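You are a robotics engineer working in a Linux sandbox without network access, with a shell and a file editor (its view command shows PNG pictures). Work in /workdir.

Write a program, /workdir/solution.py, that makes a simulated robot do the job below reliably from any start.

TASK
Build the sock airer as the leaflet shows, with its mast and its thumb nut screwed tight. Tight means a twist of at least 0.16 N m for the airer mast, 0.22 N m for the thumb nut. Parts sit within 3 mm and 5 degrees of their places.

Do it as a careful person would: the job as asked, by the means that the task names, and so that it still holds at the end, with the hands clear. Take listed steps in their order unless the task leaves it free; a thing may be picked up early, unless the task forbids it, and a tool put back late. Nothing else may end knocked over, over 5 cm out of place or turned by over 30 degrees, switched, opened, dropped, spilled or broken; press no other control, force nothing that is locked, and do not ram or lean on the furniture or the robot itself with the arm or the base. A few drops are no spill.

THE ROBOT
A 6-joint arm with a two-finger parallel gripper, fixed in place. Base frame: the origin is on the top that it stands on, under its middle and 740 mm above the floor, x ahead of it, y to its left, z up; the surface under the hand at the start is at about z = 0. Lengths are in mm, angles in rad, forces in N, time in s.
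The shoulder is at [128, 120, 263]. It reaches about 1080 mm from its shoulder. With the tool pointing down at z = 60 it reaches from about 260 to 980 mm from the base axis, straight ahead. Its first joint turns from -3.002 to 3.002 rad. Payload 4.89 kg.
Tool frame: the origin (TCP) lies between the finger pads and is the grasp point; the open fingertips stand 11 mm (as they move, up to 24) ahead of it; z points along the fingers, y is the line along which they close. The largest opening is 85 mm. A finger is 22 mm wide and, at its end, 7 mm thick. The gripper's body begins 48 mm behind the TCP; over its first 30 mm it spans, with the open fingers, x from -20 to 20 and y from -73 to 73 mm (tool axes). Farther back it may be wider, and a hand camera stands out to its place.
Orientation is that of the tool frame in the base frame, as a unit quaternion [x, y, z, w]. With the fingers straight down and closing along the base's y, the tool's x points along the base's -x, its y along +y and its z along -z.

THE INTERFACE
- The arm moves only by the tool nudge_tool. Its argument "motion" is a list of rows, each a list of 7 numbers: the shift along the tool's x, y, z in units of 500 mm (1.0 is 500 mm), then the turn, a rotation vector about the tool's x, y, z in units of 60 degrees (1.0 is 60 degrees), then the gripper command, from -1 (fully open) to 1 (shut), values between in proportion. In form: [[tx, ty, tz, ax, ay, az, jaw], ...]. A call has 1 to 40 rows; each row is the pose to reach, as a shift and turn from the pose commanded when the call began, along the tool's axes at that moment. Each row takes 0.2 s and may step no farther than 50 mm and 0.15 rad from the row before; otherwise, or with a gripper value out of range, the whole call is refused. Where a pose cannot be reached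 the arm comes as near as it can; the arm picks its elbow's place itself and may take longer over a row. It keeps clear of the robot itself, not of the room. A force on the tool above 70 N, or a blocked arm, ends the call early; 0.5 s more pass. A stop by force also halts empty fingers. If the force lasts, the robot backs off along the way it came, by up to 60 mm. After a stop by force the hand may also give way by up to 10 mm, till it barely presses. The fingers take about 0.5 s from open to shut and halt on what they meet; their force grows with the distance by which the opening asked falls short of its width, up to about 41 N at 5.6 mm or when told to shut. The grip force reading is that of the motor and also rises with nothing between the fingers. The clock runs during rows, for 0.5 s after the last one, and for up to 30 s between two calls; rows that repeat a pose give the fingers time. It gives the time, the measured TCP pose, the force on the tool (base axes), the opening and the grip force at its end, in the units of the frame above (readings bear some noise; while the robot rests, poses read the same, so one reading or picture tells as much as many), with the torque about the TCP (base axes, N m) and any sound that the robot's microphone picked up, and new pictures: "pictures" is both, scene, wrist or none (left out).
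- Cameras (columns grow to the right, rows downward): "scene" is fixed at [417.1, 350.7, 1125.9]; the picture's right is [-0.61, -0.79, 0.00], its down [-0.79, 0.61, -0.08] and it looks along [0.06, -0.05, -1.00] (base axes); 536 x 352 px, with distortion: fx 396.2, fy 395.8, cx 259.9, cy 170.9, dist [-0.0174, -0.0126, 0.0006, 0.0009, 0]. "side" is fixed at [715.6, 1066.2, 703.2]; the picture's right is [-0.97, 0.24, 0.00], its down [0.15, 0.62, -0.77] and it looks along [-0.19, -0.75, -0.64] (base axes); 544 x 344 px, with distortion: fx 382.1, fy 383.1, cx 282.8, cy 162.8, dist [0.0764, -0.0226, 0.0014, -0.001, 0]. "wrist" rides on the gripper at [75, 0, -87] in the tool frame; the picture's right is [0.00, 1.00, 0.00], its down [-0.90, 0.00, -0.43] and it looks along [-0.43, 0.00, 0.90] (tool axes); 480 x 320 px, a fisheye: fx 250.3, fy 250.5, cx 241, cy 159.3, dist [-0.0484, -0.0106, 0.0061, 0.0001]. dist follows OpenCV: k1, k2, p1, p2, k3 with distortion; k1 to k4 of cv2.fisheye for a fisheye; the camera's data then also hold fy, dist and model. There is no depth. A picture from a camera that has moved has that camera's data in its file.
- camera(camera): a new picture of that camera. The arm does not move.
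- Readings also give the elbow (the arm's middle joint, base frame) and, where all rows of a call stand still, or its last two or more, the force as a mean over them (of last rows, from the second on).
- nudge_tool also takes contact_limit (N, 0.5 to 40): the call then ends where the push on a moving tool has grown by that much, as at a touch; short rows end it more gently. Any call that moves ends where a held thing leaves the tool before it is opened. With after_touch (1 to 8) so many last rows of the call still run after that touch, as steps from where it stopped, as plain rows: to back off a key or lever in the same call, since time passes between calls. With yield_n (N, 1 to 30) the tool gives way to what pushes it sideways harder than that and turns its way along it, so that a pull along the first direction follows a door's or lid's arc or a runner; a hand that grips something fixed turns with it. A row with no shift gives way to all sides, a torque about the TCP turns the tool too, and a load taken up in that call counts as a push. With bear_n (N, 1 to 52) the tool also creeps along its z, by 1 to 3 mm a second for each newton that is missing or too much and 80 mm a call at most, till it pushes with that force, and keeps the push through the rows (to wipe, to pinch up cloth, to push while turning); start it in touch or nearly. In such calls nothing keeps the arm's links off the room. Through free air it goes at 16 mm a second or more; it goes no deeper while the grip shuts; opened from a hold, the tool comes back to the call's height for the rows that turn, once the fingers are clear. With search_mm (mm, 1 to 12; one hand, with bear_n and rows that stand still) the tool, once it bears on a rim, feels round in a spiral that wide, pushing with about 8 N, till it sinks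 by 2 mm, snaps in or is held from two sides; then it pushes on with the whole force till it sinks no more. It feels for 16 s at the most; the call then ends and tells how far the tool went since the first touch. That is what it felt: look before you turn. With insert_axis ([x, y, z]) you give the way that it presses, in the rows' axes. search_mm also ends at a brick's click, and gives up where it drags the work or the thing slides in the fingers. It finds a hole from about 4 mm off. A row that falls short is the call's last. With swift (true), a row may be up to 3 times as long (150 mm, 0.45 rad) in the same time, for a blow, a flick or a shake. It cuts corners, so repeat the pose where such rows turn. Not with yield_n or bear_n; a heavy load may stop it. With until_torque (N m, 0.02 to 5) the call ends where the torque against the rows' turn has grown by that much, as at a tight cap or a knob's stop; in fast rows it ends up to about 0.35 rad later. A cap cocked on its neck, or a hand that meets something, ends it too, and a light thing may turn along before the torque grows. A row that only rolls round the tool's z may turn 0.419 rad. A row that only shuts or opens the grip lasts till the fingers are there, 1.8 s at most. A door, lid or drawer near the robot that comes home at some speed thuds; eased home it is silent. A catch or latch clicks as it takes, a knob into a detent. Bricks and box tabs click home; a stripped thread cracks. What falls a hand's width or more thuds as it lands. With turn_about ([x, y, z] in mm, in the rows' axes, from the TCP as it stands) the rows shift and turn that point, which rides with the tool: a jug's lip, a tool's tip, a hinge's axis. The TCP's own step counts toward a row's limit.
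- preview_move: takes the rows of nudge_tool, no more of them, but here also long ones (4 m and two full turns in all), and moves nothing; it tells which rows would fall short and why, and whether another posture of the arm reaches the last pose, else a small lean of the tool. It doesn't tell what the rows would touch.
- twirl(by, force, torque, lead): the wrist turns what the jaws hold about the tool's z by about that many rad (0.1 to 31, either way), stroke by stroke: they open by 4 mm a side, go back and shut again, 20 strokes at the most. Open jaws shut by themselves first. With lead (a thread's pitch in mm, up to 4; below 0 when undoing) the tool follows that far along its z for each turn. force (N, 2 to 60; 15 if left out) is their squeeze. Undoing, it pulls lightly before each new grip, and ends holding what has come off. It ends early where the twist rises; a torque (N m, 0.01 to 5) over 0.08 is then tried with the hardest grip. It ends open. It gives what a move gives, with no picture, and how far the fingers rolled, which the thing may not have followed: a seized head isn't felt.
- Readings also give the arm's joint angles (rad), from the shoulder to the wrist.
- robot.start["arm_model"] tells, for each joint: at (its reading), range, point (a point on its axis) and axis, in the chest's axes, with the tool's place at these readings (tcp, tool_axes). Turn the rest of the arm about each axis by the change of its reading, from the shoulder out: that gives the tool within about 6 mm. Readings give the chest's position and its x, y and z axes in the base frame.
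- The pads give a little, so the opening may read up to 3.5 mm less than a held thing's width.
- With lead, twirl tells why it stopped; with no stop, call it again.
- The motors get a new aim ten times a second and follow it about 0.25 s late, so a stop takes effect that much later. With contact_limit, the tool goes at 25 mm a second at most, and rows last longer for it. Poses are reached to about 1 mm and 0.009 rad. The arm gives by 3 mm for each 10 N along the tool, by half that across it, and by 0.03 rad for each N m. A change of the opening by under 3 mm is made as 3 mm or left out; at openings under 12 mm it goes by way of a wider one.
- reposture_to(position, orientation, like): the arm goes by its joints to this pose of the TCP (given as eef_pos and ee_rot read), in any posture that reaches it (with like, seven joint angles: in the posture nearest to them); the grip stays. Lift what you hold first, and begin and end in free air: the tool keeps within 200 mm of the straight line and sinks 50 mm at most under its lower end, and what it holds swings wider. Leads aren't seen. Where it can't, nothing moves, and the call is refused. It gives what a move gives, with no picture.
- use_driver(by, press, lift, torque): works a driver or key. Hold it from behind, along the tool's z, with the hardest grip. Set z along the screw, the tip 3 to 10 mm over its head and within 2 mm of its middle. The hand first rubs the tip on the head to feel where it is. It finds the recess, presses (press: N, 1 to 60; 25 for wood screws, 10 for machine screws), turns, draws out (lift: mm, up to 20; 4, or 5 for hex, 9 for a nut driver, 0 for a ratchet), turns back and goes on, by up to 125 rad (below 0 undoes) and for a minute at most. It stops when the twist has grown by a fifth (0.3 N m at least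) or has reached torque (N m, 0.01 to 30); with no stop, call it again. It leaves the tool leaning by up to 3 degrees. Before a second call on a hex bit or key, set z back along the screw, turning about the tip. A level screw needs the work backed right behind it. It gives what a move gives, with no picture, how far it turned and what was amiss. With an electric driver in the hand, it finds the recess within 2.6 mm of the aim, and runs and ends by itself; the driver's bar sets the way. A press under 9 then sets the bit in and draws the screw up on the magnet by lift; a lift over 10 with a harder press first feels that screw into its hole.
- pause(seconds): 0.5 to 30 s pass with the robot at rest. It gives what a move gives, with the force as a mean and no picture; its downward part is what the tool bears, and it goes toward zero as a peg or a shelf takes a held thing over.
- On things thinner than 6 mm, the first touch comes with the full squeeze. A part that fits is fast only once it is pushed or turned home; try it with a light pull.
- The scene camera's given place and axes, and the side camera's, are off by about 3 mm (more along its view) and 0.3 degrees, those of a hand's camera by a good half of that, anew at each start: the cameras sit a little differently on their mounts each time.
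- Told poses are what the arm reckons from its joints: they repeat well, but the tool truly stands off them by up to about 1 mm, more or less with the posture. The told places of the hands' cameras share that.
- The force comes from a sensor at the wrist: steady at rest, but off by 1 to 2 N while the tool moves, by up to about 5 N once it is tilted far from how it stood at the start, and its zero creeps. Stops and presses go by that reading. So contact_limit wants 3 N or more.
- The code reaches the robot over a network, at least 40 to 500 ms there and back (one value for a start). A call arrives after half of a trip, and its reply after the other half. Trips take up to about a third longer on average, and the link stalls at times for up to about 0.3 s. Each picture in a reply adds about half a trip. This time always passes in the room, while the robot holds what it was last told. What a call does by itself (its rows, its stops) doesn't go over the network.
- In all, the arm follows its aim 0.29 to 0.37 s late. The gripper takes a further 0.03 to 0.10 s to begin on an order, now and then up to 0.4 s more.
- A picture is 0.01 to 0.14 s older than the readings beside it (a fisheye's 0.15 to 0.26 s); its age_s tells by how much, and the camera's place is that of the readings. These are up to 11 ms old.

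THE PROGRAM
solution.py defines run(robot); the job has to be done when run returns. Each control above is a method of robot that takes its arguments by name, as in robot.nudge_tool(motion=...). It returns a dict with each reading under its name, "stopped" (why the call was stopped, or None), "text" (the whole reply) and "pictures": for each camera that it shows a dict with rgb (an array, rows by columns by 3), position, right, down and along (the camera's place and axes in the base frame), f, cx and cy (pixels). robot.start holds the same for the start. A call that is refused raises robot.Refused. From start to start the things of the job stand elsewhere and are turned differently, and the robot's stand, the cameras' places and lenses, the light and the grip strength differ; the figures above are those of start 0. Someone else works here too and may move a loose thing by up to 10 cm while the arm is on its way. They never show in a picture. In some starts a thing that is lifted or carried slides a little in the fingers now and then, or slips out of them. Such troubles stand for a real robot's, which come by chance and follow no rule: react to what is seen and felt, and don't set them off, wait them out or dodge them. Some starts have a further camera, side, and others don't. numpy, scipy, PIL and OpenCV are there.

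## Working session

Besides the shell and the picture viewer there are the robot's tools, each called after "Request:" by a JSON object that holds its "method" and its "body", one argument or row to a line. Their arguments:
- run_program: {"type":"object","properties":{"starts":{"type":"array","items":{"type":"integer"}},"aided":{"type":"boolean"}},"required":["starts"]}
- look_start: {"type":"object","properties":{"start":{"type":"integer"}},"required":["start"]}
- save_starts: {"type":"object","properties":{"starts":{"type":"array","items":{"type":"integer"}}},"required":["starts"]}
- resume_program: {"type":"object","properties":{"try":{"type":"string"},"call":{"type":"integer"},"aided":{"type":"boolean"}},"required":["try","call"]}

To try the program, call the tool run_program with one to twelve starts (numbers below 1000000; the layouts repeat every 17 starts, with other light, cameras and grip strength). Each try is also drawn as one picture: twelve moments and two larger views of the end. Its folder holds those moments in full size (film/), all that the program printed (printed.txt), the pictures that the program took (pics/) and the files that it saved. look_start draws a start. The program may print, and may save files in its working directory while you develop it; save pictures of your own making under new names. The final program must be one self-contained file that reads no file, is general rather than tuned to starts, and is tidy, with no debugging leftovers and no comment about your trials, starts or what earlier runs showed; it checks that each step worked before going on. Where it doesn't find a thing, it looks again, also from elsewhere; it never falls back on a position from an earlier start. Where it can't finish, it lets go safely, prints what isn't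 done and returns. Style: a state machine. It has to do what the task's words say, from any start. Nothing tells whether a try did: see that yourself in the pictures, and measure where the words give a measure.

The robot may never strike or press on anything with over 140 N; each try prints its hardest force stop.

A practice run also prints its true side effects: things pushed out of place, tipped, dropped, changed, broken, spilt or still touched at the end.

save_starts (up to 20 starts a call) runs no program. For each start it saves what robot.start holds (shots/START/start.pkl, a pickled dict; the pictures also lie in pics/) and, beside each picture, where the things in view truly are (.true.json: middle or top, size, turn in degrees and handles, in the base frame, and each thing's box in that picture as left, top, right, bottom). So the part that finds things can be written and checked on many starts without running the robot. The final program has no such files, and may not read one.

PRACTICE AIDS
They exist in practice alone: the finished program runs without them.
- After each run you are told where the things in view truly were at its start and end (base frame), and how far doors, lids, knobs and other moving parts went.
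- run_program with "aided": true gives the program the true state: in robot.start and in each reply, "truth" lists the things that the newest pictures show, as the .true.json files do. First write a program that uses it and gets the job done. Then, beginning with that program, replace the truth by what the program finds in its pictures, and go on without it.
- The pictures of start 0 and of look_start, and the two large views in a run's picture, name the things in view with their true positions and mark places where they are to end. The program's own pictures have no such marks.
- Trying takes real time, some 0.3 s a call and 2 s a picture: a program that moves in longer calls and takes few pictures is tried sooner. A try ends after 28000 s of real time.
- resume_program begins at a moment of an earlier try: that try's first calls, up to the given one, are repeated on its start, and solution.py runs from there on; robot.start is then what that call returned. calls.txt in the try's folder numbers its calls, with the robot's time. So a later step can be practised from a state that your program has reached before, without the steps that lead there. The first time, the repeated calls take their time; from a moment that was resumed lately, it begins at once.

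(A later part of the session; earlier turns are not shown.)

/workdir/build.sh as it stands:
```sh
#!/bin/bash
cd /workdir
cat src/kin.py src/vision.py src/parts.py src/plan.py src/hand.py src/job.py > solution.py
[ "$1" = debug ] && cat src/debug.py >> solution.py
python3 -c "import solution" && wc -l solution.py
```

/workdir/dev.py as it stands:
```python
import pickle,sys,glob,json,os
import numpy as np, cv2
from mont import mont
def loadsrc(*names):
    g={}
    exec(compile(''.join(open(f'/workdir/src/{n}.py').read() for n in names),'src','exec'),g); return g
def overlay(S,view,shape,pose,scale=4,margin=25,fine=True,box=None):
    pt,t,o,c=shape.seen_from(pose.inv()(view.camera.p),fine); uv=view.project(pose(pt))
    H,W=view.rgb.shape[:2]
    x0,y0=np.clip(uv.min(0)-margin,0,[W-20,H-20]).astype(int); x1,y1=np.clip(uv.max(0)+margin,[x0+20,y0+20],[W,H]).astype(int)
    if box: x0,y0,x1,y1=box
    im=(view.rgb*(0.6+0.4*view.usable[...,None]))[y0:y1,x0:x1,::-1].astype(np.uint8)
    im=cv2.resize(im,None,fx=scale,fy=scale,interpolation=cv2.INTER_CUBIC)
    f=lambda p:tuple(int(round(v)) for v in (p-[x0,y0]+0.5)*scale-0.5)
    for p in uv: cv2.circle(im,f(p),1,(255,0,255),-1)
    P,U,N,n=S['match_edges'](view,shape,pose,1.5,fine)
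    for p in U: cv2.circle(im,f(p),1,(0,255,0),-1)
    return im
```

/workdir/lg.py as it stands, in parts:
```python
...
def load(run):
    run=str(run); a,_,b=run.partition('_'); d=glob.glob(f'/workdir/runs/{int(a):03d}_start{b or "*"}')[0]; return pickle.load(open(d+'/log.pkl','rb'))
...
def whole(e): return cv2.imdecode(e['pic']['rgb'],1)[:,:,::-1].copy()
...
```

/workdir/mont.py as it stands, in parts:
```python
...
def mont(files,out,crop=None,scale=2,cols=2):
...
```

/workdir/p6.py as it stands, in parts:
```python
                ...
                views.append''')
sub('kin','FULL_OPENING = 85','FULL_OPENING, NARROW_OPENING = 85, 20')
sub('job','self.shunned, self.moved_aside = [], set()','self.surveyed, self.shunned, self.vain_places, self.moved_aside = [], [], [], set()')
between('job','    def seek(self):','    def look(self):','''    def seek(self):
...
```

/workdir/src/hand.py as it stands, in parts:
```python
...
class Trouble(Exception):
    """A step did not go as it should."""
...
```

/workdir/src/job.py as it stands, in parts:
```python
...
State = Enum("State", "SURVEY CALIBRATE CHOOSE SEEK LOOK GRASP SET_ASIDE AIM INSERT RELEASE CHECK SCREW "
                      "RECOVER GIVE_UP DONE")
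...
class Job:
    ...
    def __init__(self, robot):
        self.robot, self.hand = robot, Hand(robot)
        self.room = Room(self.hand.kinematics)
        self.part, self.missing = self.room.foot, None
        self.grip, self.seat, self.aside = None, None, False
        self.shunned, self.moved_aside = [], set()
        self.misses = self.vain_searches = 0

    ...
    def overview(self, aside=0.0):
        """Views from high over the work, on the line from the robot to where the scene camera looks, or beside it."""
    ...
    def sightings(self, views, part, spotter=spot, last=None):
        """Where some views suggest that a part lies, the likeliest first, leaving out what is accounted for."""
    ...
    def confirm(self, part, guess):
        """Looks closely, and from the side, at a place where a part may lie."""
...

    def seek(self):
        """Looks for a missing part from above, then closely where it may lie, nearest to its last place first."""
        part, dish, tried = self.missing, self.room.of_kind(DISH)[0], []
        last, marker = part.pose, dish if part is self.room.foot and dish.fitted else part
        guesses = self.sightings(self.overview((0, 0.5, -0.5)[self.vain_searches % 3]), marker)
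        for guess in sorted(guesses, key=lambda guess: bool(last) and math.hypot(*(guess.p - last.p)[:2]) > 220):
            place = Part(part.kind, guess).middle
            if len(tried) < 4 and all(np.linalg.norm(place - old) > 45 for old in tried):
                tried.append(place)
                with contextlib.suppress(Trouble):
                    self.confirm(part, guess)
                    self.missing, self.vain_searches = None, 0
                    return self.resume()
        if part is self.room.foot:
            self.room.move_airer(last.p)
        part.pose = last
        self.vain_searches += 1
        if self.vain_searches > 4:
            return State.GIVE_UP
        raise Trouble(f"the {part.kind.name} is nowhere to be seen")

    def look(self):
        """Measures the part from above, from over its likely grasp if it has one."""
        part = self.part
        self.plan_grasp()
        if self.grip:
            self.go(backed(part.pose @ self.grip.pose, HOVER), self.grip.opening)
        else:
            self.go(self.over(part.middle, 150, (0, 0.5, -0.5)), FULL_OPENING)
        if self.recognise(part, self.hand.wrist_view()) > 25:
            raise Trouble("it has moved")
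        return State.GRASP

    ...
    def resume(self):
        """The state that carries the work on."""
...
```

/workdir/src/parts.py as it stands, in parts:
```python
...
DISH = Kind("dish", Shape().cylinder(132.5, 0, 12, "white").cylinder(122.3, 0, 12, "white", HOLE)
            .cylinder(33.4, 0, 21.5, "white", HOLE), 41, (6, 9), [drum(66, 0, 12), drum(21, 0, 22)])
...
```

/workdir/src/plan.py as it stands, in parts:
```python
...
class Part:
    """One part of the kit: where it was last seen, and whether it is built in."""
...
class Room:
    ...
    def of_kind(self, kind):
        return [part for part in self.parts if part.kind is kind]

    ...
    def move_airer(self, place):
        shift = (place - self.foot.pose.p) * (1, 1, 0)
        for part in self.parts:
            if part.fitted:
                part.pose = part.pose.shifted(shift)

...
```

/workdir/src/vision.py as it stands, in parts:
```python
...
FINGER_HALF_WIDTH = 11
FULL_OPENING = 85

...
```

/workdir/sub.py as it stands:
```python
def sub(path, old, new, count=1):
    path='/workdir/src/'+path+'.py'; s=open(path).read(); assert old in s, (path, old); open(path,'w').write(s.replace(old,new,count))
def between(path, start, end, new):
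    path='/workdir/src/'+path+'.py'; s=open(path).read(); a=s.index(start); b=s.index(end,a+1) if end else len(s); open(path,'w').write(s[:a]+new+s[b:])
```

```bash
cd /workdir && cat src/debug.py lg.py e2.py
```

```text
# ================= debug wrapper (dev only)
import pickle, time, traceback
np.set_printoptions(suppress=True, linewidth=200, precision=2)
LOG = []
def _true(truth, part):
    c = [t for t in truth or [] if t['name'].endswith(part.kind.name)]
    if not c or part.pose is None: return None
    lo, hi = part.kind.shape.edges[:, 0].min(0), part.kind.shape.edges[:, 0].max(0)
    mid = part.pose({'mast': (0, 0, 97), 'arm': (53, 0, 11), 'nut': (0, 0, 12.5), 'foot': (0, 0, 25)}.get(part.kind.name, (lo + hi) / 2))
    t = min(c, key=lambda t: np.linalg.norm(mid - t['centre']))
    return '%s tilt %s' % ((mid - t['centre']).round(1), t['tilt'])
class Spy:
    def __init__(s, robot): s.r, s.start, s.Refused, s.n, s.truth, s.last = robot, robot.start, robot.Refused, 0, robot.start.get('truth'), None
    def __getattr__(s, name):
        def call(**kw):
            o = getattr(s.r, name)(**kw); s.n += 1; s.last = o
            if name == 'camera': s.truth = o.get('truth')
            s.trace.append((s.n, name, {k: v for k, v in kw.items() if k != 'motion'}, {k: v for k, v in o.items() if k in ('time', 'eef_pos', 'contact_force', 'torque', 'gripper_width', 'stopped')}, ' / '.join(l for l in o['text'].split('\n') if not l.startswith(('time','eef_pos','ee_rot','contact_force','torque','gripper_','joint','elbow','chest','stopped','picture')))[:400]))
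            return o
        return call
    trace = []
def _view(e):
    pic = dict(e['pic']); pic['rgb'] = cv2.imdecode(pic['rgb'], 1)
    v = View(pic, Pose(*e['cam']), e['tool'] and Pose(*e['tool'])); v.usable = cv2.imdecode(e['usable'], 0).astype(np.float32); return v
def _restore(job, folder, call):
    L, _ = pickle.load(open('/workdir/runs/%s/log.pkl' % folder, 'rb')); room = job.room
    def put(e):
        for p, (n, fitted, pose) in zip(room.parts, e['parts']): p.fitted, p.pose = fitted, pose and Pose(*pose)
    put([e for e in L if e['state'] == 'CALIBRATE'][0]); room.furnish([_view(e) for e in L if e['state'] == 'SURVEY'])
    e = [e for e in L if e['call'] <= call and e['tool']][-1]; put(e); job.hand.mount = Pose(*e['tool']).inv() @ Pose(*e['cam'])
    for a in room.of_kind(ARM):
        if a.fitted: room.build_in(a, a.pose)
    job.hand.opening = job.hand.width; job.survey = lambda: State.CHOOSE
def run(robot):
    resumed = 'arm_model' not in robot.start or robot.start.get('time', 0) > 5
    if resumed:
        folder, call, exp = open('/workdir/resume.txt').read().split()
        first = pickle.load(open('/workdir/shots/%d/start.pkl' % (int(folder.split('start')[1]) % 17), 'rb'))
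        robot.start.update(robot.pause(seconds=0.5)); robot.start['arm_model'] = first['arm_model']
        robot.start['pictures'] = {c: robot.camera(camera=c)['pictures'][c] for c in ('scene', 'wrist')}
    spy = Spy(robot); job = Job(spy)
    if resumed: _restore(job, folder, int(call))
    g = globals(); now = ['']; t0 = time.time()
    out = open('log.txt', 'w')
    def say(*a): print(*a, file=out, flush=True)
    fs = g['fit_shape']
    def fit_shape_(view, shape, pose, slack, stages=WIDE, about=None):
        f = fs(view, shape, pose, slack, stages, about)
        if LOG: LOG[-1]['fits'].append((getattr(shape, 'tag', 'crown'), pose.p, pose.R, f.pose.p, f.pose.R, f.share, f.count))
        say('      fit', getattr(shape, 'tag', 'crown'), '%.2f %d' % (f.share, f.count), 'moved', f.pose.p - pose.p, np.degrees(rotvec(f.pose.R @ pose.R.T)).round(1), 'at', f.pose.p.round(1))
        return f
    for k in (FOOT, DISH, MAST, ARM, DISC, NUT): k.shape.tag = k.name
    LEAFLET.tag = 'leaflet'; BAR.tag = 'arm'; TANG_END.tag = 'tang'; g['fit_shape'] = fit_shape_
    for name in ('wrist_view', 'scene_view'):
        def viewer(f=getattr(job.hand, name), name=name):
            v = f(); pic = dict(v.lens); pic['rgb'] = cv2.imencode('.png', pic['rgb'])[1]
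            LOG.append(dict(pic=pic, cam=(v.camera.p, v.camera.R), tool=v.tool and (v.tool.p, v.tool.R), width=job.hand.width, state=now[0], part=job.part.kind.name, truth=spy.truth, fits=[], call=spy.n, usable=cv2.imencode('.png', v.usable.astype(np.uint8))[1],
                            parts=[(p.kind.name, p.fitted, p.pose and (p.pose.p, p.pose.R)) for p in job.room.parts], grip=job.grip and (job.grip.pose.p, job.grip.pose.R)))
            say('    view', len(LOG) - 1, name, 'call', spy.n, 'tcp', job.hand.pose.p); return v
        setattr(job.hand, name, viewer)
    for st in State:
        if st is State.DONE: continue
        def state(f=getattr(job, st.name.lower()), st=st):
            now[0] = st.name; say(st.name, job.part.kind.name, 'call', spy.n, 't %.0f' % (time.time() - t0)); n0 = len(spy.trace)
            try: return f()
            except Exception as e:
                say('  TROUBLE', repr(e))
                if not isinstance(e, Trouble): say(traceback.format_exc())
                raise
            finally:
                for n, name, kw, o, tail in spy.trace[n0:]:
                    if name != 'camera' and (o.get('stopped') or 'sound' in tail or 'leant' in tail or 'hear' in tail or 'search_mm' in kw or name == 'twirl'): say('    #%d' % n, name, o['eef_pos'], 'F', o['contact_force'], 'w', o['gripper_width'], '|', (str(o.get('stopped') or '')[:75] + (' // ' + tail.replace('\n', ' / ')[:150] if name == 'twirl' or 'sound' in tail or 'hear' in tail or 'search_mm' in kw else '')), 'SEARCH' * ('search_mm' in kw))
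                if st is State.SURVEY:
                    for p in job.room.parts: say('   ', p.kind.name, p.pose and p.pose.p.round())
                    say('    fixtures', len(job.room.fixtures), [job.room.frame.inv()(s.pose.p).round() for s in job.room.fixtures[18:19] + job.room.backdrop[-1:]] if job.room.frame else '')
                if st is State.CALIBRATE: d = job.hand.told_mount.inv() @ job.hand.mount; say('    mount', d.p, rotvec(d.R) * 1000)
                if st is State.GRASP and job.grip: say('    grip', job.grip.pose.p, job.grip.pose.R[:, 2], 'open', job.grip.opening, 'cost %.1f' % job.grip.cost, 'w', job.hand.width, 'aside', job.aside)
                if st in (State.AIM,) and job.grip: say('    grip', job.grip.pose.p, job.grip.pose.R[:, 2], 'seat', job.seat and job.seat.p)
                if st in (State.INSERT,): say('    over seat %.1f' % job.height_over_seat(), 'miss', (((job.hand.pose @ job.grip.pose.inv()).p - job.seat.p) @ job.seat.R)[:2])
                if spy.truth and st in (State.CHECK, State.SCREW): say('    vs truth', _true(spy.truth, job.part), 'foot', _true(spy.truth, job.room.foot))
        setattr(job, st.name.lower(), state)
    try:
        if resumed and exp != '-': exec(open('/workdir/' + exp).read(), dict(g, job=job, say=say, spy=spy, _true=_true))
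        else: job.run()
    finally:
        pickle.dump((LOG, spy.trace), open('log.pkl', 'wb')); print('calls', spy.n, 'views', len(LOG), 'real %.0f s' % (time.time() - t0))
from dev import *
S=loadsrc('kin','vision','parts','plan','hand','job'); globals().update(S)
np.set_printoptions(suppress=True,linewidth=200,precision=2)
KINDS={k.name:k for k in (FOOT,DISH,MAST,CROWN,ARM,DISC,NUT)}
KINDS['tang']=Kind('tang',TANG_END,solids=ARM.solids)
def load(run):
    run=str(run); a,_,b=run.partition('_'); d=glob.glob(f'/workdir/runs/{int(a):03d}_start{b or "*"}')[0]; return pickle.load(open(d+'/log.pkl','rb'))
def view_of(e):
    pic=dict(e['pic']); pic['rgb']=cv2.imdecode(pic['rgb'],1)
    v=View(pic,Pose(*e['cam']),e['tool'] and Pose(*e['tool']))
    if e['tool']: v.hide_hand(e['width'])
    else: v.usable=cv2.imdecode(e['usable'],0).astype(np.float32)
    return v
def show(e,i=-1,scale=3,margin=25):
    v=view_of(e); f=e['fits'][i]; return overlay(S,v,KINDS[f[0]].shape,Pose(f[3],f[4]),scale=scale,margin=margin)
def whole(e): return cv2.imdecode(e['pic']['rgb'],1)[:,:,::-1].copy()
def main():
    L,_=load(sys.argv[1]); ims=[]
    for a in sys.argv[2:]:
        if ':' in a: n,i=a.split(':'); ims.append(show(L[int(n)],int(i)))
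        else: ims.append(whole(L[int(a)]))
    mont(ims,'v/a.png',scale=1,cols=min(len(ims),4 if ':' in sys.argv[2] else 2))
def room_at(run,i):
    L,_=load(run); st=pickle.load(open('/workdir/shots/%d/start.pkl'%(int(run.split('_')[1])%17),'rb')); room=Room(Kinematics(st))
    def put(e):
        for p,(n,fitted,pose) in zip(room.parts,e['parts']): p.fitted,p.pose=fitted,pose and Pose(*pose)
    put([e for e in L if e['state']=='CALIBRATE'][0]); room.furnish([view_of(e) for e in L if e['state']=='SURVEY']); put(L[i])
    for a in room.of_kind(ARM):
        if a.fitted: room.build_in(a,a.pose)
    return L,room
def worst(room,part,tool,op):
    sp=room.space(op,part); q=room.kinematics.solve(tool)
    if q is None: return 'unreachable'
    d=distances(sp.solids,tool(sp.balls[:,:3]))-sp.balls[:,3]; i=np.unravel_index((d/sp.comfort[:,None]).argmin(),d.shape)
    return 'cost %.1f q %s hand gap %.1f ball %s solid at %s high %s'%(sp.cost(tool),q.round(2),d[i],sp.balls[i[1]].round(),sp.solids[0][i[0]].round(),sp.solids[3][i[0]])
if __name__=='__main__': main()
hand,room=job.hand,job.room
def truth(kind): return [t for t in spy.truth if t['name'].endswith(kind.name)][0]
def views(part):
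    job.part=part
    for h,leans in ((110,(0,)),(150,(0.5,)),(150,(-0.5,))):
        job.go(job.over(part.middle,h,leans),FULL_OPENING); hand.wrist_view()
    t=truth(part.kind); print(part.kind.name,len(LOG)-1,'true',t['centre'],t['tilt'],'mine',part.middle.round())
def tip(part,seats):
    job.part=part; c,job.grip=room.best_grasp(part,seats,hand.pose); tool=part.pose@job.grip.pose
    job.go(backed(tool,HOVER),job.grip.opening); b=hand.touch(backed(tool,4)); hand.wrist_view(); b2=hand.touch(tool); ok=hand.shut_on(job.grip.width)
    print('cost %.1f'%c,b,b2,ok,hand.width); hand.move(hand.pose.shifted(60*UP))
    seat=room.best_seat(part,job.grip,seats)[1]; tool=seat@job.grip.pose; job.go(tool.shifted(HOVER*UP)); hand.touch(tool.shifted(-2*UP),4)
    print('down',(hand.pose.p-tool.p).round(1)); hand.open_to(job.grip.opening); hand.move(backed(hand.pose,HOVER)); part.pose=seat; views(part)
for kind in (NUT,CROWN):
    part=room.of_kind(kind)[0]; job.part=part; job.aside=False; job.look()
    fake=Part(kind,upside_down(kind)); room.parts.remove(part); R=room.resting_places(fake); room.parts.append(part)
    tip(part,[(0,s) for c,s in R if c==8]); tip(part,[(0,s) for c,s in R if c==16])
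```

```bash
cd /workdir && cat > p7.py <<'EOF'
from sub import *
sub('vision','FULL_OPENING = 85','FULL_OPENING, NARROW_OPENING = 85, 20')
sub('job','self.shunned, self.moved_aside = [], set()','self.surveyed, self.shunned, self.vain_places, self.moved_aside = [], [], [], set()')
between('job','    def seek(self):','    def look(self):','''    def seek(self):
        """Looks for a missing part from above, then closely at the likeliest places that have not been tried."""
        part, dish, tries = self.missing, self.room.of_kind(DISH)[0], 0
        last, marker = part.pose, dish if part is self.room.foot and dish.fitted else part
        views = self.overview((0, 0.5, -0.5)[self.vain_searches % 3])
        for guess in self.sightings(views, marker, last=last):
            place = Part(part.kind, guess).middle
            visits = sum(np.linalg.norm(place - old) < 35 for old in self.vain_places)
            if tries < 4 and visits <= self.vain_searches // 2:
                tries += 1
                self.vain_places.append(place)
                with contextlib.suppress(Trouble):
                    self.confirm(part, guess)
                    self.missing, self.vain_searches, self.vain_places = None, 0, []
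                    return self.resume()
        if part is self.room.foot:
            self.room.move_airer(last.p)
        part.pose = last
        self.vain_searches += 1
        if self.vain_searches > 4:
            return State.GIVE_UP
        raise Trouble(f"the {part.kind.name} is nowhere to be seen")

''')
EOF
python3 p7.py && ./build.sh debug; cat dev.py; ls runs | tail -30; grep -n "slipped\|TROUBLE" runs/033_start23/log.txt | head -30
```

```text
1838 solution.py
import pickle,sys,glob,json,os
import numpy as np, cv2
from mont import mont
def loadsrc(*names):
    g={}
    exec(compile(''.join(open(f'/workdir/src/{n}.py').read() for n in names),'src','exec'),g); return g
def overlay(S,view,shape,pose,scale=4,margin=25,fine=True,box=None):
    pt,t,o,c=shape.seen_from(pose.inv()(view.camera.p),fine); uv=view.project(pose(pt))
    H,W=view.rgb.shape[:2]
    x0,y0=np.clip(uv.min(0)-margin,0,[W-20,H-20]).astype(int); x1,y1=np.clip(uv.max(0)+margin,[x0+20,y0+20],[W,H]).astype(int)
    if box: x0,y0,x1,y1=box
    im=(view.rgb*(0.6+0.4*view.usable[...,None]))[y0:y1,x0:x1,::-1].astype(np.uint8)
    im=cv2.resize(im,None,fx=scale,fy=scale,interpolation=cv2.INTER_CUBIC)
    f=lambda p:tuple(int(round(v)) for v in (p-[x0,y0]+0.5)*scale-0.5)
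    for p in uv: cv2.circle(im,f(p),1,(255,0,255),-1)
    P,U,N,n=S['match_edges'](view,shape,pose,1.5,fine)
    for p in U: cv2.circle(im,f(p),1,(0,255,0),-1)
    return im
026_start9
027_start5
028_start5
029_start5
030_start5
031_start18
031_start20
031_start21
031_start23
031_start24
031_start25
031_start26
031_start27
031_start28
031_start29
031_start31
031_start33
032_start21
033_start18
033_start23
033_start26
033_start34
033_start36
033_start39
033_start42
033_start44
033_start46
033_start47
033_start49
033_start50
117:  TROUBLE Slipped('it slipped out of the fingers')
211:  TROUBLE Slipped('it slipped out of the fingers')
232:  TROUBLE Trouble('there is no room to take it')
238:  TROUBLE Trouble('there is no room to take it')
244:  TROUBLE Trouble('there is no room to take it')
250:  TROUBLE Trouble('there is no room to take it')
256:  TROUBLE Trouble('there is no room to take it')
262:  TROUBLE Trouble('there is no room to take it')
268:  TROUBLE Trouble('there is no room to take it')
274:  TROUBLE Trouble('there is no room to take it')
280:  TROUBLE Trouble('there is no room to take it')
286:  TROUBLE Trouble('there is no room to take it')
292:  TROUBLE Trouble('there is no room to take it')
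298:  TROUBLE Trouble('there is no room to take it')
304:  TROUBLE Trouble('there is no room to take it')
```

```bash
cd /workdir && sed -n 195,240p runs/033_start23/log.txt | cut -c1-220; ls runs/033_start23 runs/033_start23/film
```

```text
    grip [25.95  0.15 34.  ] [-0. -0. -1.] seat [ 503.63 -246.07  176.85]
INSERT arm call 128 t 359
    #131 nudge_tool [497.0, -221.3, 211.7] F [0.4, 0.3, 1.3] w 8.1 | stopped in row 6: the force on the tool changed by as much as was asked; th 
    over seat 0.9 miss [-0.36 -0.58]
RELEASE arm call 131 t 366
CHECK arm call 133 t 368
    view 38 wrist_view call 134 tcp [ 496.6 -221.2  262. ]
      fit arm 0.92 253 moved [-0.75  0.36 -0.57] [-5.3  0.   0.6] at [ 502.9 -245.7  176.3]
    vs truth [-0.3 -0.9  3.9] tilt 6 foot [-0.3  0.5  0. ] tilt 0
CHOOSE arm call 134 t 369
LOOK arm call 134 t 369
    view 39 wrist_view call 137 tcp [ 314.1 -387.7  136.6]
      fit arm 0.76 209 moved [-0.21  0.7   0.  ] [0.  0.  0.8] at [ 314.7 -362.8   22.5]
GRASP arm call 137 t 375
    view 40 wrist_view call 140 tcp [ 314.3 -387.8   69.8]
      fit arm 0.95 261 moved [-0.13 -0.33  0.  ] [0.  0.  0.1] at [ 314.6 -363.2   22.5]
  TROUBLE Slipped('it slipped out of the fingers')
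    #143 nudge_tool [314.7, -388.3, 146.3] F [0.6, 0.1, -0.2] w 0.0 | stopped in row 4: the held thing left the tool; the commanded pose is now t 
    grip [25.   0.  43.5] [ 0.  0. -1.] open 26 cost 1.5 w 0.0 aside False
RECOVER arm call 143 t 383
SEEK arm call 145 t 385
    view 41 scene_view call 146 tcp [ 314.8 -388.1  226.3]
    view 42 wrist_view call 148 tcp [ 421.4 -233.4  320. ]
    view 43 wrist_view call 151 tcp [ 421.9 -232.7  320.6]
    view 44 wrist_view call 153 tcp [ 664.8 -390.8  319.7]
    view 45 wrist_view call 156 tcp [ 665.1 -389.9  320.3]
    view 46 scene_view call 157 tcp [ 665.1 -389.9  320.3]
    view 47 wrist_view call 159 tcp [ 319.1 -381.3  150. ]
      fit arm 0.81 222 moved [-9.39  0.    0.  ] [0.  0.  0.4] at [ 316.1 -336.8   22.5]
      fit arm 0.81 222 moved [-0.4   5.68  0.  ] [0.  0.  0.5] at [ 316.1 -336.9   22.5]
      fit arm 0.83 228 moved [0.47 4.99 0.  ] [0.  0.  0.5] at [ 301.5 -442.4   22.5]
      fit arm 0.77 246 moved [-0.31  6.37  0.  ] [0.  0.  0.5] at [ 310.1 -338.4    9. ]
      fit arm 0.69 222 moved [0.85 9.09 0.  ] [0.  0.  0.4] at [ 295.8 -440.6    9. ]
LOOK arm call 159 t 407
    view 48 wrist_view call 161 tcp [ 304.2 -382.   149.9]
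      fit arm 0.83 266 moved [ 0.74 -0.48  0.  ] [0.  0.  1.6] at [ 310.8 -338.9    9. ]
GRASP arm call 161 t 409
  TROUBLE Trouble('there is no room to take it')
RECOVER arm call 161 t 409
LOOK arm call 163 t 410
    view 49 wrist_view call 165 tcp [ 306.  -382.7  149.8]
      fit arm 0.76 244 moved [-0.09  0.99  0.  ] [ 0.  0. -0.] at [ 310.7 -337.9    9. ]
GRASP arm call 165 t 412
  TROUBLE Trouble('there is no room to take it')
RECOVER arm call 165 t 412
LOOK arm call 167 t 413
runs/033_start23:
calls.txt
film
film.png
log.pkl
log.txt
pics
printed.txt
solution.py

runs/033_start23/film:
00_0s.png
01_14s.png
02_39s.png
03_59s.png
04_76s.png
05_102s.png
06_130s.png
07_267s.png
08_299s.png
09_352s.png
10_407s.png
11_472s.png
```

```bash
cd /workdir && python3 - <<'EOF'
from lg import *
L,_=load('33_23')
ims=[cv2.resize(whole(L[i])[40:300,100:400],None,fx=2,fy=2,interpolation=cv2.INTER_CUBIC) for i in (39,47,48,42)]
mont(ims,'v/a.png',scale=1,cols=2)
print([ (t['name'],t['centre'],t['tilt'],t.get('turn')) for t in L[48]['truth'] if 'arm' in t['name']])
print(L[48]['truth'][0])
EOF
```

```text
[('airer arm', [877.0, -416.0, 34.0], 0, None), ('airer arm', [835.0, -416.0, 34.0], 0, None), ('airer arm', [793.0, -416.0, 34.0], 0, None), ('airer arm', [490.0, -194.0, 184.0], 6, None), ('airer arm', [314.0, -392.0, 46.0], 17, None), ('airer arm', [273.0, -416.0, 34.0], 0, None)]
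{'name': 'airer foot', 'centre': [509.0, -264.0, 25.0], 'size': [150.0, 150.0, 50.0], 'yaw': -179.0, 'tilt': 0, 'foot_top_z': [0.0, 51.0]}
```

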